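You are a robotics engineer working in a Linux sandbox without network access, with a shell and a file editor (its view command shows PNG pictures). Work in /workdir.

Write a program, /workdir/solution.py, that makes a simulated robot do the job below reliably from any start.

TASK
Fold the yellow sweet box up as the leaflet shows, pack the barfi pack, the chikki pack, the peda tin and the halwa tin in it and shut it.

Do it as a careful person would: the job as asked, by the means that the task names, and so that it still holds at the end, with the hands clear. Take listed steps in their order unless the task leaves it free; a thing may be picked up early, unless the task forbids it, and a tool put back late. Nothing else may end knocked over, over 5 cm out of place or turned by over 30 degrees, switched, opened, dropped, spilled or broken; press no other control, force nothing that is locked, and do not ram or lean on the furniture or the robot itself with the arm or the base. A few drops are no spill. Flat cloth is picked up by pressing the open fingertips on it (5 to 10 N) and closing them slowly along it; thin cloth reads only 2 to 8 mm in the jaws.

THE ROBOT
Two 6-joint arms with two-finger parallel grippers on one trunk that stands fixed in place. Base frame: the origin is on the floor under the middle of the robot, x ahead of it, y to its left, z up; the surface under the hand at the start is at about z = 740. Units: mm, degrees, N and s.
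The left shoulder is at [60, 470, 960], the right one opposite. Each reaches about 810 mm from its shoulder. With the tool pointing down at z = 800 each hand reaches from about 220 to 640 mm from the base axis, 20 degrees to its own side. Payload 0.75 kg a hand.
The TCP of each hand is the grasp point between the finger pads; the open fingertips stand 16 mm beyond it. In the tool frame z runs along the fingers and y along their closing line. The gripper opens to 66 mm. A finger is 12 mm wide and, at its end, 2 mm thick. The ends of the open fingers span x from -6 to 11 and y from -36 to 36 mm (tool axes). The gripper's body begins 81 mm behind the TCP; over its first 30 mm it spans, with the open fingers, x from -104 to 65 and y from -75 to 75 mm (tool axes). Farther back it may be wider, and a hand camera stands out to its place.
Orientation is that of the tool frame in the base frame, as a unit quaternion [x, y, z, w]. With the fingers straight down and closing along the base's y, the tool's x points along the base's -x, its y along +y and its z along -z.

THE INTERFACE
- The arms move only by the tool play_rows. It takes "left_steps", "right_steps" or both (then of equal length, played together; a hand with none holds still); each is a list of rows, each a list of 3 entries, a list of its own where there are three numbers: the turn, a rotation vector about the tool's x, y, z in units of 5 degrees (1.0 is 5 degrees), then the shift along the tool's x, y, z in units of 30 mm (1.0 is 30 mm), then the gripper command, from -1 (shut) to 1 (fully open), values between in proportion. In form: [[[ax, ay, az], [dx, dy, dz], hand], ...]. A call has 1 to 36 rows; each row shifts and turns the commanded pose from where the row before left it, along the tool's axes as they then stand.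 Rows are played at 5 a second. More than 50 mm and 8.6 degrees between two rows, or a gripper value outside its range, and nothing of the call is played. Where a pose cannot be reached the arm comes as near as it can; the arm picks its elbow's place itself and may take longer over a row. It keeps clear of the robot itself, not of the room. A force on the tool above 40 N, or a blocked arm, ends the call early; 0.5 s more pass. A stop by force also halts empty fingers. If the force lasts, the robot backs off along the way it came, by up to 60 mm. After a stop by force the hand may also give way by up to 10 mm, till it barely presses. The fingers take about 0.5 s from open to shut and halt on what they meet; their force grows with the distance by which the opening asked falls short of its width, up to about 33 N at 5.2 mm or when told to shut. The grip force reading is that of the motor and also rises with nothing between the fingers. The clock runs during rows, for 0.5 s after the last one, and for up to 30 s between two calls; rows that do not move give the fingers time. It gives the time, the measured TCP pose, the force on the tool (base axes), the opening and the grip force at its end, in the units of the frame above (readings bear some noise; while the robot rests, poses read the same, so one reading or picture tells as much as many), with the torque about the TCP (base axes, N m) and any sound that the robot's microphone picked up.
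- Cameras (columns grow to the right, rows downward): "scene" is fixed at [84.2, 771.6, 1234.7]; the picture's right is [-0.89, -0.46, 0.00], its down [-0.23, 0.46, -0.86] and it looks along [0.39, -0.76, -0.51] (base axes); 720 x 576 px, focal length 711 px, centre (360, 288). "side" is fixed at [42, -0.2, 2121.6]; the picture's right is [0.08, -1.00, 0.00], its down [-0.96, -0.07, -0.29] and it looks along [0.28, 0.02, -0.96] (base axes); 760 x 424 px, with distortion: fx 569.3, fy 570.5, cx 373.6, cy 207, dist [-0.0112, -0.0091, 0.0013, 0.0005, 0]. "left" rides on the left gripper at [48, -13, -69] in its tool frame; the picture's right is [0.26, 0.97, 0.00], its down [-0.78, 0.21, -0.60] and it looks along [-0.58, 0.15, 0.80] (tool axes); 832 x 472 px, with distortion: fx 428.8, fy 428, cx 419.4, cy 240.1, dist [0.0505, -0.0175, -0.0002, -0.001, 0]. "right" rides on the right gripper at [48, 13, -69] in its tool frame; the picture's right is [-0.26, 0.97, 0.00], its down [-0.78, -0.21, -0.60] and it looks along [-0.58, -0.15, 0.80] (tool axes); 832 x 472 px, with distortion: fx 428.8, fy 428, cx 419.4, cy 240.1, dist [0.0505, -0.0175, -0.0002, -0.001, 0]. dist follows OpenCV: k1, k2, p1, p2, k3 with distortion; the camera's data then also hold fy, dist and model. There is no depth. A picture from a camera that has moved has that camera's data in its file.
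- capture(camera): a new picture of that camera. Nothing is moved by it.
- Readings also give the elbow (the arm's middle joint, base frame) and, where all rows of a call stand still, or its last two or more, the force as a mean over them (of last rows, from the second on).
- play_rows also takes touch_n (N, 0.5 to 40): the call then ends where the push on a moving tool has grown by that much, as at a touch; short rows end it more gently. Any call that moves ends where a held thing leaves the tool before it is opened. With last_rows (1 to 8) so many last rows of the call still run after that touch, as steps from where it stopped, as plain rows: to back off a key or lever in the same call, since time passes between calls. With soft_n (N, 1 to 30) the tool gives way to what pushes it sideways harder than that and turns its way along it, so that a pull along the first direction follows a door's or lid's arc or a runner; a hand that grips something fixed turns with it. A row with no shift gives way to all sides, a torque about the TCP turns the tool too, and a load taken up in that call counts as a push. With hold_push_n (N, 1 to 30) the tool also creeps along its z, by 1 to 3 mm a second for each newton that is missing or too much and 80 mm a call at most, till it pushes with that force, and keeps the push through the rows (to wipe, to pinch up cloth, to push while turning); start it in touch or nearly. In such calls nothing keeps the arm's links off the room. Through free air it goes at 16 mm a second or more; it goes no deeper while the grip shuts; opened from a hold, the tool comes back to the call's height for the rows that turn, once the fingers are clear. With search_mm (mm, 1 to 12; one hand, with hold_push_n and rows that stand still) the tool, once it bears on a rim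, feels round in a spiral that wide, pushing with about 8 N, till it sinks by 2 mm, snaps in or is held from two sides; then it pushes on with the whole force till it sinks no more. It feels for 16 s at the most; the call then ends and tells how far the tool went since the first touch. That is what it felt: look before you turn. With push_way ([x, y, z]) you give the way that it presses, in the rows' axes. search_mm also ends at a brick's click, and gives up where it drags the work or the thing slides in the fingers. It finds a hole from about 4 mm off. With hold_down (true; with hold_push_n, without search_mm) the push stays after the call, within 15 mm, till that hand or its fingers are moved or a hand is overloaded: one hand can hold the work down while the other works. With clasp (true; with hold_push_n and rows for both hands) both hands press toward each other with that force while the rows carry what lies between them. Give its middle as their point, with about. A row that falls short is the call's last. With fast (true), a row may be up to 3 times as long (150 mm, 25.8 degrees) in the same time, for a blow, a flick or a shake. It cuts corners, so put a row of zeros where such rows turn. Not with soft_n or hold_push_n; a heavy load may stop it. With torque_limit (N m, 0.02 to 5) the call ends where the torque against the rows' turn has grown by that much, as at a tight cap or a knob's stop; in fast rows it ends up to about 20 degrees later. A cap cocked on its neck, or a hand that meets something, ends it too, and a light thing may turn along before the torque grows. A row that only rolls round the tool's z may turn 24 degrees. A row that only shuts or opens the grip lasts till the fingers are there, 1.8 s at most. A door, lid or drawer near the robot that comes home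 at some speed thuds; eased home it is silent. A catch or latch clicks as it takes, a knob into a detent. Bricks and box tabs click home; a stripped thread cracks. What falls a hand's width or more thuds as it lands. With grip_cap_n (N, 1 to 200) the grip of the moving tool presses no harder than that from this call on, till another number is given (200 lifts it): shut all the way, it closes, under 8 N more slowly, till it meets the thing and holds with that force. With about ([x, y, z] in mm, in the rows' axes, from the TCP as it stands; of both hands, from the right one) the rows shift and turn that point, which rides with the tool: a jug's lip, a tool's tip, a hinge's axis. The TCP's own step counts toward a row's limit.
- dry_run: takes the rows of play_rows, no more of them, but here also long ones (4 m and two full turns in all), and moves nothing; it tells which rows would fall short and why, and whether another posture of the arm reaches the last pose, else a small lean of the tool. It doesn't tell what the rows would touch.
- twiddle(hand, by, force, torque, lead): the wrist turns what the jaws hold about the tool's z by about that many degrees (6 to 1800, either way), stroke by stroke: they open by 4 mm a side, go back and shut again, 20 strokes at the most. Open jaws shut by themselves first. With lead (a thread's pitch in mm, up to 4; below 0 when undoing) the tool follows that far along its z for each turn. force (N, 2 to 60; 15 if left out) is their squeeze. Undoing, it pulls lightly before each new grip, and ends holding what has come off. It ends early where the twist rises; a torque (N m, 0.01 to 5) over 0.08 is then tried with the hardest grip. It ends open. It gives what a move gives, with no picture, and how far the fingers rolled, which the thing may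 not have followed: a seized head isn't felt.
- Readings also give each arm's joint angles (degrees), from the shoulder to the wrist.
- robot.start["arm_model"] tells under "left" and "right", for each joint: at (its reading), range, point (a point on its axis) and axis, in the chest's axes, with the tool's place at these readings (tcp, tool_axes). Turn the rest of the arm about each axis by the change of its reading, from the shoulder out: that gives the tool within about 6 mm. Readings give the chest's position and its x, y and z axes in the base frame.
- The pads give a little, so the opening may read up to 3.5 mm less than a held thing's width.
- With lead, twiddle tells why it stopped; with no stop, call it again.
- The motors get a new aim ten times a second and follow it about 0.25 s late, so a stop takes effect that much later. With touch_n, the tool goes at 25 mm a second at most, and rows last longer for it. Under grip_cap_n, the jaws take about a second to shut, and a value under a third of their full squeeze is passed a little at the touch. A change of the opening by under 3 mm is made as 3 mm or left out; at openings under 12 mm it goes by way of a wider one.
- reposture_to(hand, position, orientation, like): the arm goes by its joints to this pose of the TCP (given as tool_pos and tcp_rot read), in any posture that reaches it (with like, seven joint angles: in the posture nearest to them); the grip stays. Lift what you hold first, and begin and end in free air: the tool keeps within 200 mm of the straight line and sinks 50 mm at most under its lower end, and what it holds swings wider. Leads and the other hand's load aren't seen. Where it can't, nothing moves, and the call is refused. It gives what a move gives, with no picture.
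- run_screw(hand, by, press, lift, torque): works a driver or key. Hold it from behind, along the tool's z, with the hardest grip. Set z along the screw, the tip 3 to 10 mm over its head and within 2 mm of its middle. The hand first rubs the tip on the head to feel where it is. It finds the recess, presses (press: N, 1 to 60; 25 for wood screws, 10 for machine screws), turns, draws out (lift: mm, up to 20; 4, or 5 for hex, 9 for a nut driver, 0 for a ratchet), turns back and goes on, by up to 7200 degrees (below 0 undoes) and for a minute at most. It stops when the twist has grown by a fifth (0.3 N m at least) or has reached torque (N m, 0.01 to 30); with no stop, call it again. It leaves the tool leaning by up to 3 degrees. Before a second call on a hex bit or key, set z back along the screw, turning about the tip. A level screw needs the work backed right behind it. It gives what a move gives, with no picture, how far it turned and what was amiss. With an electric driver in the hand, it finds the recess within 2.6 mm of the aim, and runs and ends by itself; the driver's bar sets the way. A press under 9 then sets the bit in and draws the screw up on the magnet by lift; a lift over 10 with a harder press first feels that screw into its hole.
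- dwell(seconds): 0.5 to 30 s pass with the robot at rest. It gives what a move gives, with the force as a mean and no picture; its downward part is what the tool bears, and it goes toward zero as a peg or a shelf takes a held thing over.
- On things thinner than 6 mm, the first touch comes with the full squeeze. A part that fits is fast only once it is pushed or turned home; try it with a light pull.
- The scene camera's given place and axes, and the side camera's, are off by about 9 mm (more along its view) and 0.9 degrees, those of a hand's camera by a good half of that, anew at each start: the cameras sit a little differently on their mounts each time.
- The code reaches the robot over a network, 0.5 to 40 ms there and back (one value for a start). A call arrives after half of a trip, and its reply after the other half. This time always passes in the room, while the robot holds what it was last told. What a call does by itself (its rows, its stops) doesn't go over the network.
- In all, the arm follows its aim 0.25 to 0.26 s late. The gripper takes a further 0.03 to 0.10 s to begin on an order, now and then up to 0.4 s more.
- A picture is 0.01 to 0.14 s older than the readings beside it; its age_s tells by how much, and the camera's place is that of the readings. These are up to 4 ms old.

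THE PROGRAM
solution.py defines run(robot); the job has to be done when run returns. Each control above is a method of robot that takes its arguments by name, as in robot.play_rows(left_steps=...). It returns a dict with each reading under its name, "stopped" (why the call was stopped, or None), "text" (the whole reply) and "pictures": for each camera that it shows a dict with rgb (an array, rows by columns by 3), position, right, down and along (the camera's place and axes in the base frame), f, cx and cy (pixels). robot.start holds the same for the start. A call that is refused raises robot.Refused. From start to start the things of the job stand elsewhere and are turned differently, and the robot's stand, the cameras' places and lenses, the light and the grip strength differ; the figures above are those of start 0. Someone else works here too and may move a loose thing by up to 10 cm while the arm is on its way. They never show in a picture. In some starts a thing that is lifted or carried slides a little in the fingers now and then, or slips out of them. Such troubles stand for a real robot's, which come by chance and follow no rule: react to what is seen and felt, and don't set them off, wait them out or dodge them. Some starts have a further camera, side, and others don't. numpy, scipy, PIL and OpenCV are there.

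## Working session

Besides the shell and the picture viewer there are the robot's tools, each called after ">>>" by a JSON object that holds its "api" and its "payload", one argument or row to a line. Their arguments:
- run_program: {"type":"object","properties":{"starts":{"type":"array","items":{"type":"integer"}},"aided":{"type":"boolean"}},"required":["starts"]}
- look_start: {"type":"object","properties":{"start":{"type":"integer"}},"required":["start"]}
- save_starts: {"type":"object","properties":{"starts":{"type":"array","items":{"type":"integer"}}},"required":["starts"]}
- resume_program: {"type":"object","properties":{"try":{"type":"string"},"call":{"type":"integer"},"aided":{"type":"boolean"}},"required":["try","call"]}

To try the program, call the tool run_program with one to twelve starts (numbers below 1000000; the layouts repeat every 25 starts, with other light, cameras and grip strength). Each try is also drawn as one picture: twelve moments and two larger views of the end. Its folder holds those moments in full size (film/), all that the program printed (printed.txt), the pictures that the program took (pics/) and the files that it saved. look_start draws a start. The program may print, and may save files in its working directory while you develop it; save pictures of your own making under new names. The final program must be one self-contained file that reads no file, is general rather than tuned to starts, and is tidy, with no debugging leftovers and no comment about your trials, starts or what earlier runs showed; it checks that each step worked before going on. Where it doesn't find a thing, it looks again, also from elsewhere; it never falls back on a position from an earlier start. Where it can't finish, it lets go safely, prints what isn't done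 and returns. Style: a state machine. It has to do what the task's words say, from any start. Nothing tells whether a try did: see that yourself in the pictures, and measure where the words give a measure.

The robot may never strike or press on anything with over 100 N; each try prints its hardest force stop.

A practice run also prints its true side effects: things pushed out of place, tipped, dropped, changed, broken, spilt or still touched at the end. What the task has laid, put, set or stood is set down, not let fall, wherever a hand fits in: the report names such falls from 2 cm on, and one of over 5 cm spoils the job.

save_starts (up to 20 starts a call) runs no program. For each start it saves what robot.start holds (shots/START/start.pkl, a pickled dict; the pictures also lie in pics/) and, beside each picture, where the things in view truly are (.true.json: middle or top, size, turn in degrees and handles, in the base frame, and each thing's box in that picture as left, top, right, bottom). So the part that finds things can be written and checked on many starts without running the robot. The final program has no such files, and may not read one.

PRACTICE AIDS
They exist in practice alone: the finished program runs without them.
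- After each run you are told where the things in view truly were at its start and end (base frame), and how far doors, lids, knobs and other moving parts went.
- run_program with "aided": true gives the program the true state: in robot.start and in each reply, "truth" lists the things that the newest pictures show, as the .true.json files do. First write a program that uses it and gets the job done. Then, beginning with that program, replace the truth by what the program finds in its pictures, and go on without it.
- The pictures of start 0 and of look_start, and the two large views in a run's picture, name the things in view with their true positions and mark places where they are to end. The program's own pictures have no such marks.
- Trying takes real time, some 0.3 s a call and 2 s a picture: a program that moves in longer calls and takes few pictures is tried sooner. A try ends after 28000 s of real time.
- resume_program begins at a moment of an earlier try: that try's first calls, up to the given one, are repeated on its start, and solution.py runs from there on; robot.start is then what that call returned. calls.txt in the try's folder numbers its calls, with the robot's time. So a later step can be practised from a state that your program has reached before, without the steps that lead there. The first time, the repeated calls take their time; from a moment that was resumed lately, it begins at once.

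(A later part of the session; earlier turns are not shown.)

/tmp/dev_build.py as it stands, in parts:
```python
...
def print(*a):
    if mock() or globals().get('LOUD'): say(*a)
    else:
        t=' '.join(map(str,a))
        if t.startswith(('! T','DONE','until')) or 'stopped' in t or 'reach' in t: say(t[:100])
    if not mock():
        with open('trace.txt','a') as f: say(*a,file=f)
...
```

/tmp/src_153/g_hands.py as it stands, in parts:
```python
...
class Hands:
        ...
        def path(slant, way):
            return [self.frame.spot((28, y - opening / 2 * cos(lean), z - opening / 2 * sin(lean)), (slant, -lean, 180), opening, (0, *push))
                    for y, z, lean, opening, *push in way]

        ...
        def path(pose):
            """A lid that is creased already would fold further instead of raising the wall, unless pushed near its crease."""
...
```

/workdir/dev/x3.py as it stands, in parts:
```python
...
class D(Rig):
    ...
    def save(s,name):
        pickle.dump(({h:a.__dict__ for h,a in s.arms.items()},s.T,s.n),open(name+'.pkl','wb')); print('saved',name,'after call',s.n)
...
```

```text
truly, at the end (base frame, mm): yellow sweet box middle [376.0, 2.0, 741.0], turned 0.0 degrees; barfi pack middle [408.0, -14.0, 754.0], turned -1.0 degrees; yellow sweet box inside top [376.0, 4.0, 743.0], turned 0.0 degrees; chikki pack middle [339.0, -15.0, 753.0], turned 180.0 degrees; peda tin middle [411.0, 36.0, 754.0], turned -37.0 degrees; halwa tin middle [347.0, 37.0, 754.0], turned 77.0 degrees; yellow sweet box wall top middle [376.0, -66.0, 793.0], turned to 89.0 degrees (shut 90.0, open 0.0); yellow sweet box back wall middle [376.0, 75.0, 767.0], turned to 87.6 degrees (shut 90.0, open 0.0); yellow sweet box right back ear middle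 [429.0, 70.0, 767.0], turned to 89.4 degrees (shut 90.0, open 0.0); yellow sweet box front wall middle [376.0, -70.0, 767.0], turned to 89.5 degrees (shut 90.0, open 0.0); yellow sweet box left back ear middle [323.0, 71.0, 767.0], turned to 89.5 degrees (shut 90.0, open 0.0); yellow sweet box inner wall middle [376.0, -63.0, 767.0], turned to 91.4 degrees (shut 90.0, open 0.0); yellow sweet box right front ear middle [428.0, -66.0, 767.0], turned to 89.6 degrees (shut 90.0, open 0.0); yellow sweet box left front ear middle [323.0, -66.0, 767.0], turned to 89.6 degrees (shut 90.0, open 0.0); yellow sweet box lid flap middle [376.0, -58.0, 769.0], turned to 84.9 degrees (shut 90.0, open 0.0); yellow sweet box lid middle [376.0, 9.0, 791.0], turned to 93.6 degrees (shut 90.0, open 0.0)
truly, parts that move: yellow sweet box left front ear turns from 90 (shut) to 0 (open) degrees: -0 at the start, -72.2 to 172 on the way, 89.6 at the end; yellow sweet box front wall turns from 90 (shut) to 0 (open) degrees: -0 at the start, -0.2 to 90.6 on the way, 89.5 at the end; yellow sweet box wall top turns from 90 (shut) to 0 (open) degrees: -0 at the start, -0 to 94 on the way, 89 at the end; yellow sweet box inner wall turns from 90 (shut) to 0 (open) degrees: -0 at the start, -0 to 135 on the way, 91.4 at the end; yellow sweet box left side turns from 90 (shut) to 0 (open) degrees: -0 at the start, -0 to 159 on the way, 89.7 at the end; yellow sweet box left back ear turns from 90 (shut) to 0 (open) degrees: 0 at the start, -72.2 to 168 on the way, 89.5 at the end; yellow sweet box left lid wing turns from 90 (shut) to 0 (open) degrees: 0 at the start, 0 to 161.2 on the way, 92.2 at the end; yellow sweet box right front ear turns from 90 (shut) to 0 (open) degrees: -0 at the start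, -72.6 to 171 on the way, 89.6 at the end
Starting the step 'pack' over: the barfi pack is no longer where it was seen
The box is folded, packed and shut.

start 219: the program ran to its end; ended at 1540 s after 631 calls; force stops 0; side effects: none; picture: runs/154_start219/film.png
truly, at the start (base frame, mm): yellow sweet box middle [470.0, -41.0, 741.0], turned -162.0 degrees; barfi pack middle [378.0, -393.0, 751.0], turned 90.0 degrees; yellow sweet box inside top [470.0, -43.0, 743.0], turned -162.0 degrees; chikki pack middle [384.0, -482.0, 750.0], turned -2.0 degrees; peda tin middle [494.0, 317.0, 751.0], turned -177.0 degrees; halwa tin middle [378.0, 230.0, 751.0], turned -83.0 degrees; yellow sweet box right back ear middle [398.0, -167.0, 741.0], turned to 0.0 degrees (shut 90.0, open 0.0); yellow sweet box right front ear middle [338.0, 18.0, 741.0], turned to -0.0 degrees (shut 90.0, open 0.0); yellow sweet box right lid wing middle [439.0, -254.0, 741.0], turned to 0.0 degrees (shut 90.0, open 0.0); yellow sweet box inner wall middle [421.0, 105.0, 741.0], turned to -0.0 degrees (shut 90.0, open 0.0); yellow sweet box wall top middle [430.0, 78.0, 741.0], turned to -0.0 degrees (shut 90.0, open 0.0); yellow sweet box right side middle [368.0, -75.0, 741.0], turned to -0.0 degrees (shut 90.0, open 0.0); yellow sweet box front wall middle [439.0, 51.0, 741.0], turned to -0.0 degrees (shut 90.0, open 0.0); yellow sweet box back wall middle [500.0, -134.0, 741.0], turned to -0.0 degrees (shut 90.0, open 0.0); yellow sweet box lid middle [529.0, -221.0, 741.0], turned to 0.0 degrees (shut 90.0, open 0.0); yellow sweet box left front ear middle [541.0, 85.0, 741.0], turned to -0.0 degrees (shut 90.0, open 0.0)
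truly, at the end (base frame, mm): yellow sweet box middle [376.0, -12.0, 741.0], turned 179.0 degrees; barfi pack middle [408.0, 1.0, 754.0], turned 179.0 degrees; yellow sweet box inside top [376.0, -14.0, 743.0], turned 179.0 degrees; chikki pack middle [337.0, 5.0, 753.0], turned -1.0 degrees; peda tin middle [407.0, -51.0, 754.0], turned -178.0 degrees; halwa tin middle [346.0, -49.0, 754.0], turned -78.0 degrees; yellow sweet box back wall middle [375.0, -85.0, 767.0], turned to 87.7 degrees (shut 90.0, open 0.0); yellow sweet box left back ear middle [429.0, -81.0, 767.0], turned to 89.5 degrees (shut 90.0, open 0.0); yellow sweet box right back ear middle [323.0, -80.0, 767.0], turned to 89.5 degrees (shut 90.0, open 0.0); yellow sweet box wall top middle [377.0, 56.0, 793.0], turned to 87.5 degrees (shut 90.0, open 0.0); yellow sweet box front wall middle [377.0, 59.0, 767.0], turned to 89.4 degrees (shut 90.0, open 0.0); yellow sweet box inner wall middle [377.0, 52.0, 768.0], turned to 91.7 degrees (shut 90.0, open 0.0); yellow sweet box left front ear middle [429.0, 55.0, 767.0], turned to 89.6 degrees (shut 90.0, open 0.0); yellow sweet box right front ear middle [325.0, 57.0, 767.0], turned to 89.6 degrees (shut 90.0, open 0.0); yellow sweet box lid flap middle [377.0, 48.0, 765.0], turned to 84.6 degrees (shut 90.0, open 0.0); yellow sweet box lid middle [376.0, -19.0, 789.0], turned to 95.1 degrees (shut 90.0, open 0.0)
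truly, parts that move: yellow sweet box right back ear turns from 90 (shut) to 0 (open) degrees: 0 at the start, -70.6 to 172 on the way, 89.5 at the end; yellow sweet box right front ear turns from 90 (shut) to 0 (open) degrees: -0 at the start, -70.7 to 171.1 on the way, 89.6 at the end; yellow sweet box right lid wing turns from 90 (shut) to 0 (open) degrees: 0 at the start, 0 to 158.9 on the way, 93.2 at the end; yellow sweet box inner wall turns from 90 (shut) to 0 (open) degrees: -0 at the start, -0.1 to 136.3 on the way, 91.7 at the end; yellow sweet box wall top turns from 90 (shut) to 0 (open) degrees: -0 at the start, -0 to 93.9 on the way, 87.5 at the end; yellow sweet box right side turns from 90 (shut) to 0 (open) degrees: -0 at the start, -0 to 158.5 on the way, 90 at the end; yellow sweet box front wall turns from 90 (shut) to 0 (open) degrees: -0 at the start, -0.2 to 90.6 on the way, 89.4 at the end; yellow sweet box back wall turns from 90 (shut) to 0 (open) degrees: -0 at the start, -0.7 to 90.5 on the way, 87.7 at the end
Starting the step 'pack' over: stopped in row 6 (right hand): the held thing left the tool; the commanded pose is now the measured one
Starting the step 'pack' over: the chikki pack is no longer where it was seen
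Starting the step 'pack' over: stopped in row 7 (left hand): the held thing left the tool; the commanded pose is now the measured one
The box is folded, packed and shut.

start 220: the program ran to its end; ended at 1584 s after 623 calls; force stops 0; side effects: none; picture: runs/154_start220/film.png
truly, at the start (base frame, mm): yellow sweet box middle [408.0, -51.0, 741.0], turned -15.0 degrees; barfi pack middle [351.0, -342.0, 751.0], turned -12.0 degrees; yellow sweet box inside top [409.0, -50.0, 743.0], turned -15.0 degrees; chikki pack middle [542.0, -381.0, 750.0], turned -22.0 degrees; peda tin middle [412.0, 337.0, 751.0], turned 67.0 degrees; halwa tin middle [623.0, 347.0, 751.0], turned 53.0 degrees; yellow sweet box left lid wing middle [366.0, 160.0, 741.0], turned to 0.0 degrees (shut 90.0, open 0.0); yellow sweet box left back ear middle [331.0, 70.0, 741.0], turned to 0.0 degrees (shut 90.0, open 0.0); yellow sweet box lid middle [458.0, 131.0, 741.0], turned to 0.0 degrees (shut 90.0, open 0.0); yellow sweet box back wall middle [434.0, 42.0, 741.0], turned to -0.0 degrees (shut 90.0, open 0.0); yellow sweet box left side middle [305.0, -23.0, 741.0], turned to -0.0 degrees (shut 90.0, open 0.0); yellow sweet box lid flap middle [481.0, 215.0, 741.0], turned to 0.0 degrees (shut 90.0, open 0.0); yellow sweet box left front ear middle [279.0, -117.0, 741.0], turned to -0.0 degrees (shut 90.0, open 0.0); yellow sweet box wall top middle [375.0, -173.0, 741.0], turned to -0.0 degrees (shut 90.0, open 0.0); yellow sweet box front wall middle [382.0, -145.0, 741.0], turned to -0.0 degrees (shut 90.0, open 0.0); yellow sweet box inner wall middle [367.0, -200.0, 741.0], turned to -0.0 degrees (shut 90.0, open 0.0)
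truly, at the end (base frame, mm): yellow sweet box middle [377.0, 6.0, 741.0], turned 0.0 degrees; barfi pack middle [415.0, -8.0, 754.0], turned 0.0 degrees; yellow sweet box inside top [377.0, 7.0, 743.0], turned 0.0 degrees; chikki pack middle [338.0, -14.0, 753.0], turned 1.0 degrees; peda tin middle [410.0, 40.0, 754.0], turned -21.0 degrees; halwa tin middle [346.0, 40.0, 754.0], turned 53.0 degrees; yellow sweet box back wall middle [377.0, 78.0, 767.0], turned to 87.7 degrees (shut 90.0, open 0.0); yellow sweet box wall top middle [377.0, -63.0, 793.0], turned to 88.1 degrees (shut 90.0, open 0.0); yellow sweet box right back ear middle [430.0, 74.0, 767.0], turned to 89.5 degrees (shut 90.0, open 0.0); yellow sweet box left back ear middle [324.0, 74.0, 767.0], turned to 89.5 degrees (shut 90.0, open 0.0); yellow sweet box front wall middle [377.0, -66.0, 767.0], turned to 89.5 degrees (shut 90.0, open 0.0); yellow sweet box inner wall middle [377.0, -59.0, 768.0], turned to 91.5 degrees (shut 90.0, open 0.0); yellow sweet box left front ear middle [325.0, -63.0, 767.0], turned to 89.6 degrees (shut 90.0, open 0.0); yellow sweet box right front ear middle [430.0, -63.0, 767.0], turned to 89.6 degrees (shut 90.0, open 0.0); yellow sweet box lid flap middle [377.0, -55.0, 767.0], turned to 84.9 degrees (shut 90.0, open 0.0); yellow sweet box lid middle [377.0, 13.0, 790.0], turned to 94.3 degrees (shut 90.0, open 0.0)
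truly, parts that move: yellow sweet box left lid wing turns from 90 (shut) to 0 (open) degrees: 0 at the start, 0 to 163.5 on the way, 91.2 at the end; yellow sweet box left back ear turns from 90 (shut) to 0 (open) degrees: 0 at the start, -70.6 to 168.6 on the way, 89.5 at the end; yellow sweet box lid turns from 90 (shut) to 0 (open) degrees: 0 at the start, -0.9 to 95.1 on the way, 94.3 at the end; yellow sweet box back wall turns from 90 (shut) to 0 (open) degrees: -0 at the start, -1 to 90.5 on the way, 87.7 at the end; yellow sweet box left side turns from 90 (shut) to 0 (open) degrees: -0 at the start, -0 to 158.5 on the way, 90.1 at the end; yellow sweet box lid flap turns from 90 (shut) to 0 (open) degrees: 0 at the start, 0 to 112.6 on the way, 84.9 at the end; yellow sweet box left front ear turns from 90 (shut) to 0 (open) degrees: -0 at the start, -70.6 to 172 on the way, 89.6 at the end; yellow sweet box wall top turns from 90 (shut) to 0 (open) degrees: -0 at the start, -0 to 93.9 on the way, 88.1 at the end
Starting the step 'pack' over: the peda tin is no longer where it was seen
The box is folded, packed and shut.

start 221: the program ran to its end; ended at 1457 s after 581 calls; force stops 0; side effects: none; picture: runs/154_start221/film.png
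truly, at the start (base frame, mm): yellow sweet box middle [370.0, -77.0, 741.0], turned 7.0 degrees; barfi pack middle [404.0, -307.0, 751.0], turned 23.0 degrees; yellow sweet box inside top [369.0, -75.0, 743.0], turned 7.0 degrees; chikki pack middle [509.0, -328.0, 750.0], turned 89.0 degrees; peda tin middle [336.0, 309.0, 751.0], turned 85.0 degrees; halwa tin middle [435.0, 345.0, 751.0], turned 28.0 degrees; yellow sweet box front wall middle [382.0, -173.0, 741.0], turned to -0.0 degrees (shut 90.0, open 0.0); yellow sweet box wall top middle [385.0, -202.0, 741.0], turned to -0.0 degrees (shut 90.0, open 0.0); yellow sweet box inner wall middle [389.0, -230.0, 741.0], turned to -0.0 degrees (shut 90.0, open 0.0); yellow sweet box left front ear middle [275.0, -186.0, 741.0], turned to -0.0 degrees (shut 90.0, open 0.0); yellow sweet box right front ear middle [488.0, -160.0, 741.0], turned to -0.0 degrees (shut 90.0, open 0.0); yellow sweet box lid middle [346.0, 111.0, 741.0], turned to -0.0 degrees (shut 90.0, open 0.0); yellow sweet box left side middle [263.0, -90.0, 741.0], turned to -0.0 degrees (shut 90.0, open 0.0); yellow sweet box lid flap middle [336.0, 198.0, 741.0], turned to 0.0 degrees (shut 90.0, open 0.0); yellow sweet box right side middle [476.0, -63.0, 741.0], turned to -0.0 degrees (shut 90.0, open 0.0); yellow sweet box left lid wing middle [251.0, 103.0, 741.0], turned to 0.0 degrees (shut 90.0, open 0.0)
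truly, at the end (base frame, mm): yellow sweet box middle [371.0, 1.0, 741.0], turned -1.0 degrees; barfi pack middle [407.0, -16.0, 754.0], turned -1.0 degrees; yellow sweet box inside top [371.0, 3.0, 743.0], turned -1.0 degrees; peda tin middle [411.0, 32.0, 764.0], turned 79.0 degrees; halwa tin middle [342.0, 38.0, 754.0], turned 28.0 degrees; yellow sweet box wall top middle [370.0, -67.0, 793.0], turned to 89.4 degrees (shut 90.0, open 0.0); yellow sweet box back wall middle [372.0, 74.0, 767.0], turned to 87.7 degrees (shut 90.0, open 0.0); yellow sweet box right back ear middle [425.0, 69.0, 767.0], turned to 89.5 degrees (shut 90.0, open 0.0); yellow sweet box left back ear middle [318.0, 70.0, 767.0], turned to 89.5 degrees (shut 90.0, open 0.0); yellow sweet box front wall middle [370.0, -71.0, 767.0], turned to 89.5 degrees (shut 90.0, open 0.0); yellow sweet box inner wall middle [370.0, -64.0, 767.0], turned to 91.0 degrees (shut 90.0, open 0.0); yellow sweet box right front ear middle [423.0, -68.0, 767.0], turned to 89.6 degrees (shut 90.0, open 0.0); yellow sweet box left front ear middle [318.0, -67.0, 767.0], turned to 89.6 degrees (shut 90.0, open 0.0); yellow sweet box lid flap middle [370.0, -59.0, 767.0], turned to 84.2 degrees (shut 90.0, open 0.0); yellow sweet box lid middle [371.0, 8.0, 790.0], turned to 94.2 degrees (shut 90.0, open 0.0); yellow sweet box right lid wing middle [447.0, 5.0, 771.0], turned to 91.3 degrees (shut 90.0, open 0.0)
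truly, parts that move: yellow sweet box front wall turns from 90 (shut) to 0 (open) degrees: -0 at the start, -0.2 to 90.6 on the way, 89.5 at the end; yellow sweet box wall top turns from 90 (shut) to 0 (open) degrees: -0 at the start, -0 to 93.8 on the way, 89.4 at the end; yellow sweet box inner wall turns from 90 (shut) to 0 (open) degrees: -0 at the start, -0 to 134.6 on the way, 91 at the end; yellow sweet box left front ear turns from 90 (shut) to 0 (open) degrees: -0 at the start, -71.9 to 172 on the way, 89.6 at the end; yellow sweet box right front ear turns from 90 (shut) to 0 (open) degrees: -0 at the start, -68.8 to 172 on the way, 89.6 at the end; yellow sweet box lid turns from 90 (shut) to 0 (open) degrees: -0 at the start, -0.8 to 94.3 on the way, 94.2 at the end; yellow sweet box left side turns from 90 (shut) to 0 (open) degrees: -0 at the start, -0 to 158.9 on the way, 89.6 at the end; yellow sweet box lid flap turns from 90 (shut) to 0 (open) degrees: 0 at the start, 0 to 112.1 on the way, 84.2 at the end
Starting the step 'pack' over: the peda tin is no longer where it was seen
The box is folded, packed and shut.

start 222: the program ran to its end; ended at 1458 s after 565 calls; force stops 0; side effects: none; picture: runs/154_start222/film.png
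truly, at the start (base frame, mm): yellow sweet box middle [469.0, -41.0, 741.0], turned -175.0 degrees; barfi pack middle [353.0, -371.0, 751.0], turned 134.0 degrees; yellow sweet box inside top [469.0, -43.0, 743.0], turned -175.0 degrees; chikki pack middle [470.0, -476.0, 750.0], turned 173.0 degrees; peda tin middle [383.0, 290.0, 751.0], turned 2.0 degrees; halwa tin middle [601.0, 261.0, 751.0], turned -42.0 degrees; yellow sweet box right front ear middle [354.0, 47.0, 741.0], turned to -0.0 degrees (shut 90.0, open 0.0); yellow sweet box inner wall middle [456.0, 113.0, 741.0], turned to -0.0 degrees (shut 90.0, open 0.0); yellow sweet box wall top middle [458.0, 85.0, 741.0], turned to -0.0 degrees (shut 90.0, open 0.0); yellow sweet box front wall middle [461.0, 56.0, 741.0], turned to -0.0 degrees (shut 90.0, open 0.0); yellow sweet box right side middle [362.0, -50.0, 741.0], turned to -0.0 degrees (shut 90.0, open 0.0); yellow sweet box right back ear middle [371.0, -147.0, 741.0], turned to 0.0 degrees (shut 90.0, open 0.0); yellow sweet box right lid wing middle [390.0, -241.0, 741.0], turned to 0.0 degrees (shut 90.0, open 0.0); yellow sweet box left front ear middle [567.0, 65.0, 741.0], turned to -0.0 degrees (shut 90.0, open 0.0); yellow sweet box back wall middle [478.0, -138.0, 741.0], turned to -0.0 degrees (shut 90.0, open 0.0); yellow sweet box lid middle [485.0, -229.0, 741.0], turned to 0.0 degrees (shut 90.0, open 0.0)
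truly, at the end (base frame, mm): yellow sweet box middle [374.0, -11.0, 741.0], turned 179.0 degrees; barfi pack middle [408.0, 5.0, 754.0], turned 179.0 degrees; chikki pack middle [339.0, 5.0, 753.0], turned 180.0 degrees; peda tin middle [408.0, -50.0, 754.0], turned 2.0 degrees; halwa tin middle [343.0, -47.0, 754.0], turned -42.0 degrees; yellow sweet box back wall middle [373.0, -84.0, 767.0], turned to 87.6 degrees (shut 90.0, open 0.0); yellow sweet box left back ear middle [426.0, -80.0, 767.0], turned to 89.5 degrees (shut 90.0, open 0.0); yellow sweet box wall top middle [375.0, 57.0, 793.0], turned to 88.0 degrees (shut 90.0, open 0.0); yellow sweet box front wall middle [375.0, 60.0, 767.0], turned to 89.4 degrees (shut 90.0, open 0.0); yellow sweet box inner wall middle [374.0, 53.0, 768.0], turned to 91.2 degrees (shut 90.0, open 0.0); yellow sweet box left front ear middle [427.0, 56.0, 767.0], turned to 89.6 degrees (shut 90.0, open 0.0); yellow sweet box right front ear middle [322.0, 57.0, 767.0], turned to 89.6 degrees (shut 90.0, open 0.0); yellow sweet box lid flap middle [374.0, 49.0, 768.0], turned to 85.9 degrees (shut 90.0, open 0.0); yellow sweet box lid middle [374.0, -19.0, 791.0], turned to 93.9 degrees (shut 90.0, open 0.0); yellow sweet box left lid wing middle [450.0, -17.0, 771.0], turned to 91.3 degrees (shut 90.0, open 0.0); yellow sweet box right lid wing middle [298.0, -15.0, 771.0], turned to 92.4 degrees (shut 90.0, open 0.0)
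truly, parts that move: yellow sweet box right front ear turns from 90 (shut) to 0 (open) degrees: -0 at the start, -72.5 to 171.2 on the way, 89.6 at the end; yellow sweet box inner wall turns from 90 (shut) to 0 (open) degrees: -0 at the start, -0 to 134.1 on the way, 91.2 at the end; yellow sweet box wall top turns from 90 (shut) to 0 (open) degrees: -0 at the start, -0 to 93.9 on the way, 88 at the end; yellow sweet box front wall turns from 90 (shut) to 0 (open) degrees: -0 at the start, -0.2 to 90.6 on the way, 89.4 at the end; yellow sweet box right side turns from 90 (shut) to 0 (open) degrees: -0 at the start, -0 to 159.1 on the way, 89.2 at the end; yellow sweet box right back ear turns from 90 (shut) to 0 (open) degrees: 0 at the start, -72.5 to 171.4 on the way, 89.5 at the end; yellow sweet box right lid wing turns from 90 (shut) to 0 (open) degrees: 0 at the start, 0 to 161.1 on the way, 92.4 at the end; yellow sweet box left front ear turns from 90 (shut) to 0 (open) degrees: -0 at the start, -74.8 to 172 on the way, 89.6 at the end
The box is folded, packed and shut.

start 223: the program ran to its end; ended at 1522 s after 604 calls; force stops 0; side effects: none; picture: runs/154_start223/film.png
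truly, at the start (base frame, mm): yellow sweet box middle [348.0, -36.0, 741.0], turned -27.0 degrees; barfi pack middle [401.0, -352.0, 751.0], turned -51.0 degrees; yellow sweet box inside top [348.0, -34.0, 743.0], turned -27.0 degrees; chikki pack middle [495.0, -313.0, 750.0], turned 141.0 degrees; peda tin middle [483.0, 292.0, 751.0], turned -30.0 degrees; halwa tin middle [294.0, 324.0, 751.0], turned -160.0 degrees; yellow sweet box right front ear middle [398.0, -171.0, 741.0], turned to -0.0 degrees (shut 90.0, open 0.0); yellow sweet box left back ear middle [297.0, 99.0, 741.0], turned to 0.0 degrees (shut 90.0, open 0.0); yellow sweet box left lid wing middle [350.0, 180.0, 741.0], turned to 0.0 degrees (shut 90.0, open 0.0); yellow sweet box back wall middle [392.0, 51.0, 741.0], turned to -0.0 degrees (shut 90.0, open 0.0); yellow sweet box lid middle [434.0, 133.0, 741.0], turned to -0.0 degrees (shut 90.0, open 0.0); yellow sweet box left side middle [252.0, 13.0, 741.0], turned to -0.0 degrees (shut 90.0, open 0.0); yellow sweet box right side middle [443.0, -84.0, 741.0], turned to -0.0 degrees (shut 90.0, open 0.0); yellow sweet box inner wall middle [277.0, -173.0, 741.0], turned to -0.0 degrees (shut 90.0, open 0.0); yellow sweet box wall top middle [290.0, -148.0, 741.0], turned to -0.0 degrees (shut 90.0, open 0.0); yellow sweet box lid flap middle [474.0, 211.0, 741.0], turned to 0.0 degrees (shut 90.0, open 0.0)
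truly, at the end (base frame, mm): yellow sweet box middle [368.0, 17.0, 741.0], turned 0.0 degrees; barfi pack middle [403.0, 0.0, 754.0], turned 0.0 degrees; yellow sweet box inside top [368.0, 18.0, 743.0], turned 0.0 degrees; chikki pack middle [329.0, -1.0, 753.0], turned -179.0 degrees; peda tin middle [407.0, 48.0, 754.0], turned -27.0 degrees; halwa tin middle [336.0, 52.0, 754.0], turned -161.0 degrees; yellow sweet box back wall middle [367.0, 89.0, 767.0], turned to 87.7 degrees (shut 90.0, open 0.0); yellow sweet box right back ear middle [420.0, 85.0, 767.0], turned to 89.5 degrees (shut 90.0, open 0.0); yellow sweet box left back ear middle [314.0, 85.0, 767.0], turned to 89.5 degrees (shut 90.0, open 0.0); yellow sweet box wall top middle [368.0, -52.0, 793.0], turned to 88.3 degrees (shut 90.0, open 0.0); yellow sweet box front wall middle [368.0, -55.0, 767.0], turned to 89.4 degrees (shut 90.0, open 0.0); yellow sweet box right front ear middle [420.0, -52.0, 767.0], turned to 89.6 degrees (shut 90.0, open 0.0); yellow sweet box inner wall middle [368.0, -48.0, 768.0], turned to 90.9 degrees (shut 90.0, open 0.0); yellow sweet box left front ear middle [315.0, -52.0, 767.0], turned to 89.6 degrees (shut 90.0, open 0.0); yellow sweet box lid flap middle [368.0, -44.0, 767.0], turned to 85.4 degrees (shut 90.0, open 0.0); yellow sweet box lid middle [368.0, 24.0, 790.0], turned to 94.3 degrees (shut 90.0, open 0.0)
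truly, parts that move: yellow sweet box right front ear turns from 90 (shut) to 0 (open) degrees: -0 at the start, -76.2 to 172 on the way, 89.6 at the end; yellow sweet box left back ear turns from 90 (shut) to 0 (open) degrees: 0 at the start, -65.5 to 172 on the way, 89.5 at the end; yellow sweet box left lid wing turns from 90 (shut) to 0 (open) degrees: 0 at the start, 0 to 164 on the way, 93.7 at the end; yellow sweet box back wall turns from 90 (shut) to 0 (open) degrees: -0 at the start, -1.4 to 90.5 on the way, 87.7 at the end; yellow sweet box lid turns from 90 (shut) to 0 (open) degrees: -0 at the start, -0.8 to 94.4 on the way, 94.3 at the end; yellow sweet box left side turns from 90 (shut) to 0 (open) degrees: -0 at the start, -0 to 156.9 on the way, 89.2 at the end; yellow sweet box right side turns from 90 (shut) to 0 (open) degrees: -0 at the start, -0 to 160.2 on the way, 89.5 at the end; yellow sweet box inner wall turns from 90 (shut) to 0 (open) degrees: -0 at the start, -0 to 133.6 on the way, 90.9 at the end
The box is folded, packed and shut.

start 224: the program ran to its end; ended at 1379 s after 530 calls; force stops 0; side effects: none; picture: runs/154_start224/film.png
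truly, at the start (base frame, mm): yellow sweet box middle [435.0, -86.0, 741.0], turned -6.0 degrees; barfi pack middle [534.0, -425.0, 751.0], turned 9.0 degrees; yellow sweet box inside top [436.0, -84.0, 743.0], turned -6.0 degrees; chikki pack middle [413.0, -314.0, 750.0], turned 46.0 degrees; peda tin middle [403.0, 358.0, 751.0], turned 86.0 degrees; halwa tin middle [282.0, 283.0, 751.0], turned 31.0 degrees; yellow sweet box left front ear middle [318.0, -171.0, 741.0], turned to -0.0 degrees (shut 90.0, open 0.0); yellow sweet box left side middle [329.0, -74.0, 741.0], turned to -0.0 degrees (shut 90.0, open 0.0); yellow sweet box left back ear middle [340.0, 22.0, 741.0], turned to 0.0 degrees (shut 90.0, open 0.0); yellow sweet box front wall middle [425.0, -183.0, 741.0], turned to -0.0 degrees (shut 90.0, open 0.0); yellow sweet box left lid wing middle [361.0, 116.0, 741.0], turned to 0.0 degrees (shut 90.0, open 0.0); yellow sweet box wall top middle [421.0, -212.0, 741.0], turned to -0.0 degrees (shut 90.0, open 0.0); yellow sweet box inner wall middle [418.0, -240.0, 741.0], turned to -0.0 degrees (shut 90.0, open 0.0); yellow sweet box lid middle [456.0, 102.0, 741.0], turned to -0.0 degrees (shut 90.0, open 0.0); yellow sweet box back wall middle [446.0, 11.0, 741.0], turned to -0.0 degrees (shut 90.0, open 0.0); yellow sweet box right front ear middle [531.0, -195.0, 741.0], turned to -0.0 degrees (shut 90.0, open 0.0)
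truly, at the end (base frame, mm): yellow sweet box middle [374.0, 8.0, 741.0], turned 0.0 degrees; barfi pack middle [409.0, -9.0, 754.0], turned 0.0 degrees; yellow sweet box inside top [374.0, 10.0, 743.0], turned 0.0 degrees; chikki pack middle [339.0, -11.0, 753.0], turned 0.0 degrees; peda tin middle [412.0, 45.0, 754.0], turned 87.0 degrees; halwa tin middle [346.0, 45.0, 754.0], turned 33.0 degrees; yellow sweet box back wall middle [374.0, 81.0, 767.0], turned to 87.7 degrees (shut 90.0, open 0.0); yellow sweet box wall top middle [375.0, -60.0, 793.0], turned to 88.7 degrees (shut 90.0, open 0.0); yellow sweet box right back ear middle [427.0, 77.0, 767.0], turned to 89.5 degrees (shut 90.0, open 0.0); yellow sweet box left back ear middle [321.0, 77.0, 767.0], turned to 89.5 degrees (shut 90.0, open 0.0); yellow sweet box front wall middle [375.0, -63.0, 767.0], turned to 89.5 degrees (shut 90.0, open 0.0); yellow sweet box inner wall middle [375.0, -57.0, 767.0], turned to 91.7 degrees (shut 90.0, open 0.0); yellow sweet box right front ear middle [427.0, -60.0, 767.0], turned to 89.6 degrees (shut 90.0, open 0.0); yellow sweet box left front ear middle [322.0, -60.0, 767.0], turned to 89.6 degrees (shut 90.0, open 0.0); yellow sweet box lid flap middle [375.0, -52.0, 765.0], turned to 83.4 degrees (shut 90.0, open 0.0); yellow sweet box lid middle [374.0, 15.0, 789.0], turned to 94.9 degrees (shut 90.0, open 0.0)
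truly, parts that move: yellow sweet box left front ear turns from 90 (shut) to 0 (open) degrees: -0 at the start, -72.8 to 168.3 on the way, 89.6 at the end; yellow sweet box left side turns from 90 (shut) to 0 (open) degrees: -0 at the start, -0 to 159.1 on the way, 89.6 at the end; yellow sweet box left back ear turns from 90 (shut) to 0 (open) degrees: 0 at the start, -72.7 to 165.9 on the way, 89.5 at the end; yellow sweet box front wall turns from 90 (shut) to 0 (open) degrees: -0 at the start, -0.2 to 90.6 on the way, 89.5 at the end; yellow sweet box left lid wing turns from 90 (shut) to 0 (open) degrees: 0 at the start, 0 to 162.3 on the way, 93.6 at the end; yellow sweet box wall top turns from 90 (shut) to 0 (open) degrees: -0 at the start, -0 to 93.3 on the way, 88.7 at the end; yellow sweet box inner wall turns from 90 (shut) to 0 (open) degrees: -0 at the start, -0 to 130 on the way, 91.7 at the end; yellow sweet box lid turns from 90 (shut) to 0 (open) degrees: -0 at the start, -1.2 to 95 on the way, 94.9 at the end
The box is folded, packed and shut.

start 1351: the program ran to its end; ended at 1496 s after 595 calls; force stops 1, the hardest at 40 N; side effects: none; picture: runs/154_start1351/film.png
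truly, at the start (base frame, mm): yellow sweet box middle [462.0, -43.0, 741.0], turned -178.0 degrees; barfi pack middle [406.0, -399.0, 751.0], turned 127.0 degrees; yellow sweet box inside top [462.0, -45.0, 743.0], turned -178.0 degrees; chikki pack middle [590.0, -342.0, 750.0], turned -156.0 degrees; peda tin middle [383.0, 247.0, 751.0], turned 31.0 degrees; halwa tin middle [470.0, 318.0, 751.0], turned -121.0 degrees; yellow sweet box right front ear middle [352.0, 51.0, 741.0], turned to -0.0 degrees (shut 90.0, open 0.0); yellow sweet box right back ear middle [357.0, -143.0, 741.0], turned to 0.0 degrees (shut 90.0, open 0.0); yellow sweet box right lid wing middle [371.0, -238.0, 741.0], turned to 0.0 degrees (shut 90.0, open 0.0); yellow sweet box inner wall middle [458.0, 111.0, 741.0], turned to -0.0 degrees (shut 90.0, open 0.0); yellow sweet box wall top middle [458.0, 83.0, 741.0], turned to -0.0 degrees (shut 90.0, open 0.0); yellow sweet box front wall middle [459.0, 54.0, 741.0], turned to -0.0 degrees (shut 90.0, open 0.0); yellow sweet box back wall middle [464.0, -141.0, 741.0], turned to -0.0 degrees (shut 90.0, open 0.0); yellow sweet box lid middle [467.0, -232.0, 741.0], turned to 0.0 degrees (shut 90.0, open 0.0); yellow sweet box right side middle [355.0, -46.0, 741.0], turned to -0.0 degrees (shut 90.0, open 0.0); yellow sweet box lid flap middle [469.0, -320.0, 741.0], turned to 0.0 degrees (shut 90.0, open 0.0)
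truly, at the end (base frame, mm): yellow sweet box middle [374.0, -9.0, 741.0], turned 179.0 degrees; barfi pack middle [408.0, 8.0, 754.0], turned 179.0 degrees; yellow sweet box inside top [374.0, -11.0, 743.0], turned 179.0 degrees; chikki pack middle [335.0, 10.0, 753.0], turned 179.0 degrees; peda tin middle [404.0, -46.0, 754.0], turned 32.0 degrees; halwa tin middle [343.0, -47.0, 754.0], turned -123.0 degrees; yellow sweet box back wall middle [373.0, -82.0, 767.0], turned to 87.7 degrees (shut 90.0, open 0.0); yellow sweet box wall top middle [375.0, 60.0, 793.0], turned to 87.8 degrees (shut 90.0, open 0.0); yellow sweet box left back ear middle [426.0, -78.0, 767.0], turned to 89.5 degrees (shut 90.0, open 0.0); yellow sweet box right back ear middle [320.0, -77.0, 767.0], turned to 89.5 degrees (shut 90.0, open 0.0); yellow sweet box front wall middle [375.0, 63.0, 767.0], turned to 89.4 degrees (shut 90.0, open 0.0); yellow sweet box inner wall middle [375.0, 56.0, 768.0], turned to 91.4 degrees (shut 90.0, open 0.0); yellow sweet box left front ear middle [427.0, 59.0, 767.0], turned to 89.6 degrees (shut 90.0, open 0.0); yellow sweet box right front ear middle [322.0, 60.0, 767.0], turned to 89.6 degrees (shut 90.0, open 0.0); yellow sweet box lid flap middle [375.0, 51.0, 767.0], turned to 85.6 degrees (shut 90.0, open 0.0); yellow sweet box lid middle [374.0, -16.0, 790.0], turned to 94.1 degrees (shut 90.0, open 0.0)
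truly, parts that move: yellow sweet box right front ear turns from 90 (shut) to 0 (open) degrees: -0 at the start, -68.7 to 171.7 on the way, 89.6 at the end; yellow sweet box right back ear turns from 90 (shut) to 0 (open) degrees: 0 at the start, -68.6 to 166.9 on the way, 89.5 at the end; yellow sweet box right lid wing turns from 90 (shut) to 0 (open) degrees: 0 at the start, 0 to 161.1 on the way, 94 at the end; yellow sweet box inner wall turns from 90 (shut) to 0 (open) degrees: -0 at the start, -0 to 133.7 on the way, 91.4 at the end; yellow sweet box wall top turns from 90 (shut) to 0 (open) degrees: -0 at the start, -0 to 93.8 on the way, 87.8 at the end; yellow sweet box front wall turns from 90 (shut) to 0 (open) degrees: -0 at the start, -0.2 to 90.6 on the way, 89.4 at the end; yellow sweet box back wall turns from 90 (shut) to 0 (open) degrees: -0 at the start, -0.8 to 90.5 on the way, 87.7 at the end; yellow sweet box lid turns from 90 (shut) to 0 (open) degrees: 0 at the start, -0.8 to 94.5 on the way, 94.1 at the end
Starting the step 'fold sides' over: stopped in row 9 (right hand): the force on the tool passed its limit at 40 N (the readings are from after the stop); the commanded pose is now the measured one
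The box is folded, packed and shut.

start 4427: the program ran to its end; ended at 1529 s after 602 calls; force stops 0; side effects: none; picture: runs/154_start4427/film.png
truly, at the start (base frame, mm): yellow sweet box middle [481.0, -45.0, 741.0], turned -2.0 degrees; barfi pack middle [458.0, -296.0, 751.0], turned -58.0 degrees; yellow sweet box inside top [481.0, -43.0, 743.0], turned -2.0 degrees; chikki pack middle [691.0, -195.0, 750.0], turned -165.0 degrees; peda tin middle [585.0, 444.0, 751.0], turned 37.0 degrees; halwa tin middle [490.0, 383.0, 751.0], turned 15.0 degrees; yellow sweet box left front ear middle [371.0, -139.0, 741.0], turned to -0.0 degrees (shut 90.0, open 0.0); yellow sweet box left side middle [374.0, -41.0, 741.0], turned to -0.0 degrees (shut 90.0, open 0.0); yellow sweet box front wall middle [478.0, -142.0, 741.0], turned to -0.0 degrees (shut 90.0, open 0.0); yellow sweet box wall top middle [477.0, -171.0, 741.0], turned to -0.0 degrees (shut 90.0, open 0.0); yellow sweet box left lid wing middle [391.0, 150.0, 741.0], turned to 0.0 degrees (shut 90.0, open 0.0); yellow sweet box inner wall middle [476.0, -199.0, 741.0], turned to -0.0 degrees (shut 90.0, open 0.0); yellow sweet box left back ear middle [377.0, 55.0, 741.0], turned to 0.0 degrees (shut 90.0, open 0.0); yellow sweet box lid middle [487.0, 144.0, 741.0], turned to -0.0 degrees (shut 90.0, open 0.0); yellow sweet box lid flap middle [490.0, 232.0, 741.0], turned to 0.0 degrees (shut 90.0, open 0.0); yellow sweet box back wall middle [484.0, 52.0, 741.0], turned to -0.0 degrees (shut 90.0, open 0.0)
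truly, at the end (base frame, mm): yellow sweet box middle [375.0, 3.0, 741.0], turned 0.0 degrees; barfi pack middle [411.0, -14.0, 754.0], turned 0.0 degrees; yellow sweet box inside top [375.0, 5.0, 743.0], turned 0.0 degrees; chikki pack middle [343.0, -16.0, 753.0], turned 179.0 degrees; peda tin middle [411.0, 38.0, 754.0], turned 38.0 degrees; halwa tin middle [343.0, 39.0, 754.0], turned 12.0 degrees; yellow sweet box wall top middle [375.0, -65.0, 793.0], turned to 89.4 degrees (shut 90.0, open 0.0); yellow sweet box back wall middle [375.0, 76.0, 767.0], turned to 87.6 degrees (shut 90.0, open 0.0); yellow sweet box right back ear middle [428.0, 72.0, 767.0], turned to 89.4 degrees (shut 90.0, open 0.0); yellow sweet box left back ear middle [322.0, 72.0, 767.0], turned to 89.4 degrees (shut 90.0, open 0.0); yellow sweet box front wall middle [375.0, -68.0, 767.0], turned to 89.5 degrees (shut 90.0, open 0.0); yellow sweet box inner wall middle [375.0, -62.0, 767.0], turned to 91.1 degrees (shut 90.0, open 0.0); yellow sweet box right front ear middle [427.0, -65.0, 767.0], turned to 89.6 degrees (shut 90.0, open 0.0); yellow sweet box left front ear middle [322.0, -65.0, 767.0], turned to 89.6 degrees (shut 90.0, open 0.0); yellow sweet box lid flap middle [375.0, -57.0, 768.0], turned to 84.6 degrees (shut 90.0, open 0.0); yellow sweet box lid middle [375.0, 10.0, 791.0], turned to 93.8 degrees (shut 90.0, open 0.0)
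truly, parts that move: yellow sweet box left front ear turns from 90 (shut) to 0 (open) degrees: -0 at the start, -58.1 to 172 on the way, 89.6 at the end; yellow sweet box left side turns from 90 (shut) to 0 (open) degrees: -0 at the start, -0 to 154.6 on the way, 89.1 at the end; yellow sweet box front wall turns from 90 (shut) to 0 (open) degrees: -0 at the start, -0.2 to 90.6 on the way, 89.5 at the end; yellow sweet box wall top turns from 90 (shut) to 0 (open) degrees: -0 at the start, -0 to 93.3 on the way, 89.4 at the end; yellow sweet box left lid wing turns from 90 (shut) to 0 (open) degrees: 0 at the start, 0 to 159.1 on the way, 93.8 at the end; yellow sweet box inner wall turns from 90 (shut) to 0 (open) degrees: -0 at the start, -0.2 to 122.4 on the way, 91.1 at the end; yellow sweet box left back ear turns from 90 (shut) to 0 (open) degrees: 0 at the start, -58.1 to 170.1 on the way, 89.4 at the end; yellow sweet box lid turns from 90 (shut) to 0 (open) degrees: -0 at the start, -0.9 to 93.8 on the way, 93.8 at the end
Starting the step 'pack' over: the halwa tin is no longer where it was seen
The box is folded, packed and shut.

start 9004: the program ran to its end; ended at 1388 s after 552 calls; force stops 0; side effects: none; picture: runs/154_start9004/film.png
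truly, at the start (base frame, mm): yellow sweet box middle [381.0, -28.0, 741.0], turned 13.0 degrees; barfi pack middle [376.0, -422.0, 751.0], turned -134.0 degrees; yellow sweet box inside top [381.0, -26.0, 743.0], turned 13.0 degrees; chikki pack middle [495.0, -452.0, 750.0], turned -147.0 degrees; peda tin middle [536.0, 279.0, 751.0], turned -115.0 degrees; halwa tin middle [581.0, 379.0, 751.0], turned -88.0 degrees; yellow sweet box inner wall middle [417.0, -178.0, 741.0], turned to -0.0 degrees (shut 90.0, open 0.0); yellow sweet box wall top middle [410.0, -151.0, 741.0], turned to -0.0 degrees (shut 90.0, open 0.0); yellow sweet box front wall middle [404.0, -122.0, 741.0], turned to -0.0 degrees (shut 90.0, open 0.0); yellow sweet box left front ear middle [300.0, -147.0, 741.0], turned to -0.0 degrees (shut 90.0, open 0.0); yellow sweet box right front ear middle [508.0, -98.0, 741.0], turned to -0.0 degrees (shut 90.0, open 0.0); yellow sweet box left lid wing middle [244.0, 137.0, 741.0], turned to 0.0 degrees (shut 90.0, open 0.0); yellow sweet box left back ear middle [255.0, 42.0, 741.0], turned to 0.0 degrees (shut 90.0, open 0.0); yellow sweet box lid middle [338.0, 156.0, 741.0], turned to -0.0 degrees (shut 90.0, open 0.0); yellow sweet box back wall middle [359.0, 67.0, 741.0], turned to -0.0 degrees (shut 90.0, open 0.0); yellow sweet box left side middle [277.0, -52.0, 741.0], turned to -0.0 degrees (shut 90.0, open 0.0)
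truly, at the end (base frame, mm): yellow sweet box middle [375.0, 12.0, 741.0], turned 1.0 degrees; barfi pack middle [412.0, -1.0, 754.0], turned -179.0 degrees; yellow sweet box inside top [375.0, 14.0, 743.0], turned 1.0 degrees; chikki pack middle [339.0, -5.0, 753.0], turned -179.0 degrees; peda tin middle [407.0, 46.0, 754.0], turned -114.0 degrees; halwa tin middle [343.0, 48.0, 754.0], turned -85.0 degrees; yellow sweet box back wall middle [374.0, 85.0, 767.0], turned to 87.5 degrees (shut 90.0, open 0.0); yellow sweet box wall top middle [376.0, -56.0, 793.0], turned to 87.7 degrees (shut 90.0, open 0.0); yellow sweet box right back ear middle [427.0, 82.0, 767.0], turned to 89.4 degrees (shut 90.0, open 0.0); yellow sweet box left back ear middle [321.0, 80.0, 767.0], turned to 89.4 degrees (shut 90.0, open 0.0); yellow sweet box front wall middle [376.0, -60.0, 767.0], turned to 89.4 degrees (shut 90.0, open 0.0); yellow sweet box inner wall middle [376.0, -52.0, 768.0], turned to 91.5 degrees (shut 90.0, open 0.0); yellow sweet box right front ear middle [428.0, -55.0, 767.0], turned to 89.6 degrees (shut 90.0, open 0.0); yellow sweet box left front ear middle [323.0, -57.0, 767.0], turned to 89.6 degrees (shut 90.0, open 0.0); yellow sweet box lid flap middle [376.0, -48.0, 772.0], turned to 87.3 degrees (shut 90.0, open 0.0); yellow sweet box lid middle [375.0, 19.0, 793.0], turned to 92.3 degrees (shut 90.0, open 0.0)
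truly, parts that move: yellow sweet box inner wall turns from 90 (shut) to 0 (open) degrees: -0 at the start, -0 to 124.3 on the way, 91.5 at the end; yellow sweet box wall top turns from 90 (shut) to 0 (open) degrees: -0 at the start, -0 to 93.6 on the way, 87.7 at the end; yellow sweet box front wall turns from 90 (shut) to 0 (open) degrees: -0 at the start, -0.2 to 90.6 on the way, 89.4 at the end; yellow sweet box left front ear turns from 90 (shut) to 0 (open) degrees: -0 at the start, -63.7 to 172 on the way, 89.6 at the end; yellow sweet box right front ear turns from 90 (shut) to 0 (open) degrees: -0 at the start, -71 to 172 on the way, 89.6 at the end; yellow sweet box left lid wing turns from 90 (shut) to 0 (open) degrees: 0 at the start, 0 to 161.2 on the way, 94.1 at the end; yellow sweet box left back ear turns from 90 (shut) to 0 (open) degrees: 0 at the start, -63.7 to 171.9 on the way, 89.4 at the end; yellow sweet box lid turns from 90 (shut) to 0 (open) degrees: -0 at the start, -0.9 to 92.4 on the way, 92.3 at the end
The box is folded, packed and shut.
```

```bash
cd /workdir; cat > /tmp/looks.py <<'E'
import sys,glob,os
from PIL import Image, ImageDraw
r,which,lo,hi=sys.argv[1],int(sys.argv[2]),int(sys.argv[3]),int(sys.argv[4])
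nums=sorted(int(os.path.basename(f).split('_')[0]) for f in glob.glob(r+'/pics/*_scene.png'))
nums=[n for n in nums if lo<=n<=hi and glob.glob('%s/pics/%03d_*.png'%(r,n-which))]
W,H=250,200
o=Image.new('RGB',(W*5,H*((len(nums)+4)//5)))
for k,n in enumerate(nums):
    im=Image.open(glob.glob('%s/pics/%03d_*.png'%(r,n-which))[0]).convert('RGB').crop((182,0,682,400)).resize((W,H))
    ImageDraw.Draw(im).text((3,3),'#%d'%n,fill='white'); o.paste(im,(W*(k%5),H*(k//5)))
o.save('v/chk.png'); print(nums)
E
python3 /tmp/looks.py runs/154_start217 2 300 900
```

```text
[309, 325, 341, 357, 369, 400, 410, 424, 445, 468, 482, 496, 510, 524, 564, 583, 593, 607, 627, 652, 672, 699, 727, 765, 769, 779, 783, 801]
```

View /workdir/v/chk.png

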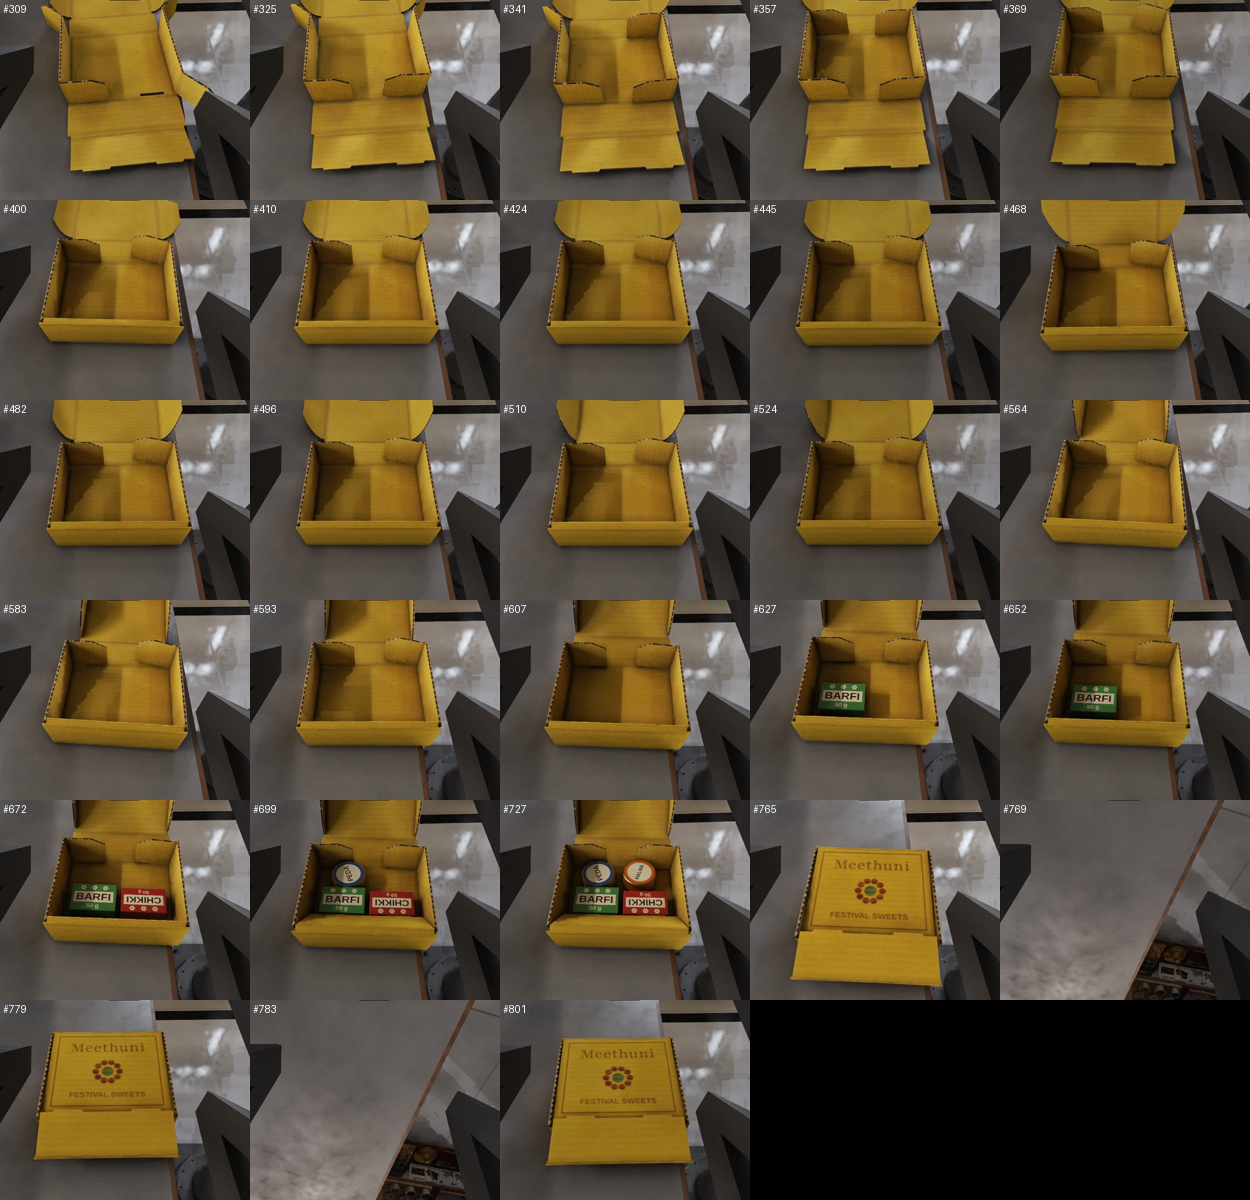

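```bash
cd /workdir; python3 - <<'E'
from PIL import Image, ImageDraw
import glob
o=Image.new('RGB',(1248,720))
L=[('154_start217',n) for n in (399,444,467,606,671,698)]+[('154_start222',None),('154_start219',None),('153_start213',None)]
import os
for k,(r,n) in enumerate(L):
    if n is None:
        nums=sorted(int(os.path.basename(f).split('_')[0]) for f in glob.glob('runs/'+r+'/pics/*_scene.png')); n=nums[-7]-1
    im=Image.open(glob.glob('runs/%s/pics/%03d_*.png'%(r,n))[0]).convert('RGB').crop((280,0,580,173)).resize((416,240),Image.LANCZOS)
    ImageDraw.Draw(im).text((3,3),'%s #%d'%(r[-3:],n),fill='white'); o.paste(im,(416*(k%3),240*(k//3)))
o.save('v/chk.png')
E
sed -n '335,362p' runs/154_start217/calls.txt | awk '{printf "%s:%s:%s ", $1,$2,substr($4,1,3)}'; echo;  sed -n '626,660p' runs/154_start217/calls.txt | awk '{printf "%s:%s:%s ", $1,$2,substr($4,1,3)}'; ls runs/154_start217/film
```

```text
335:847.9:pla 336:849.6:pla 337:852.5:pla 338:854.5:pla 339:858.7:pla 340:860.9:pla 341:862.2:pla 342:863.8:pla 343:865.7:pla 344:866.4:pla 345:868.0:dwe 346:869.3:pla 347:871.8:dwe 348:873.6:pla 349:875.3:pla 350:877.5:pla 351:878.6:pla 352:880.2:pla 353:887.9:pla 354:888.7:rep 355:889.5:rep 356:889.5:cap 357:889.6:cap 358:889.6:cap 359:895.7:pla 360:897.1:pla 361:899.8:pla 362:901.5:pla 
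626:1568.6:cap 627:1568.7:cap 628:1568.8:cap 629:1573.2:pla 630:1574.8:pla 631:1574.8:cap 632:1576.6:pla 633:1584.4:pla 634:1586.8:pla 635:1588.5:pla 636:1588.5:cap 637:1592.5:pla 638:1594.5:pla 639:1602.4:pla 640:1604.4:pla 641:1606.5:pla 642:1606.5:cap 643:1609.0:pla 644:1611.3:pla 645:1616.9:pla 646:1618.1:pla 647:1619.2:pla 648:1620.9:pla 649:1623.9:pla 650:1626.0:pla 651:1633.8:pla 652:1635.6:pla 653:1635.6:cap 654:1635.7:cap 655:1635.7:cap 656:1643.8:pla 657:1646.3:pla 658:1647.9:pla 659:1647.9:cap 660:1655.8:pla 00_0s.png
01_128s.png
02_276s.png
03_439s.png
04_659s.png
05_822s.png
06_1079s.png
07_1286s.png
08_1457s.png
09_1636s.png
10_1813s.png
11_1893s.png
```

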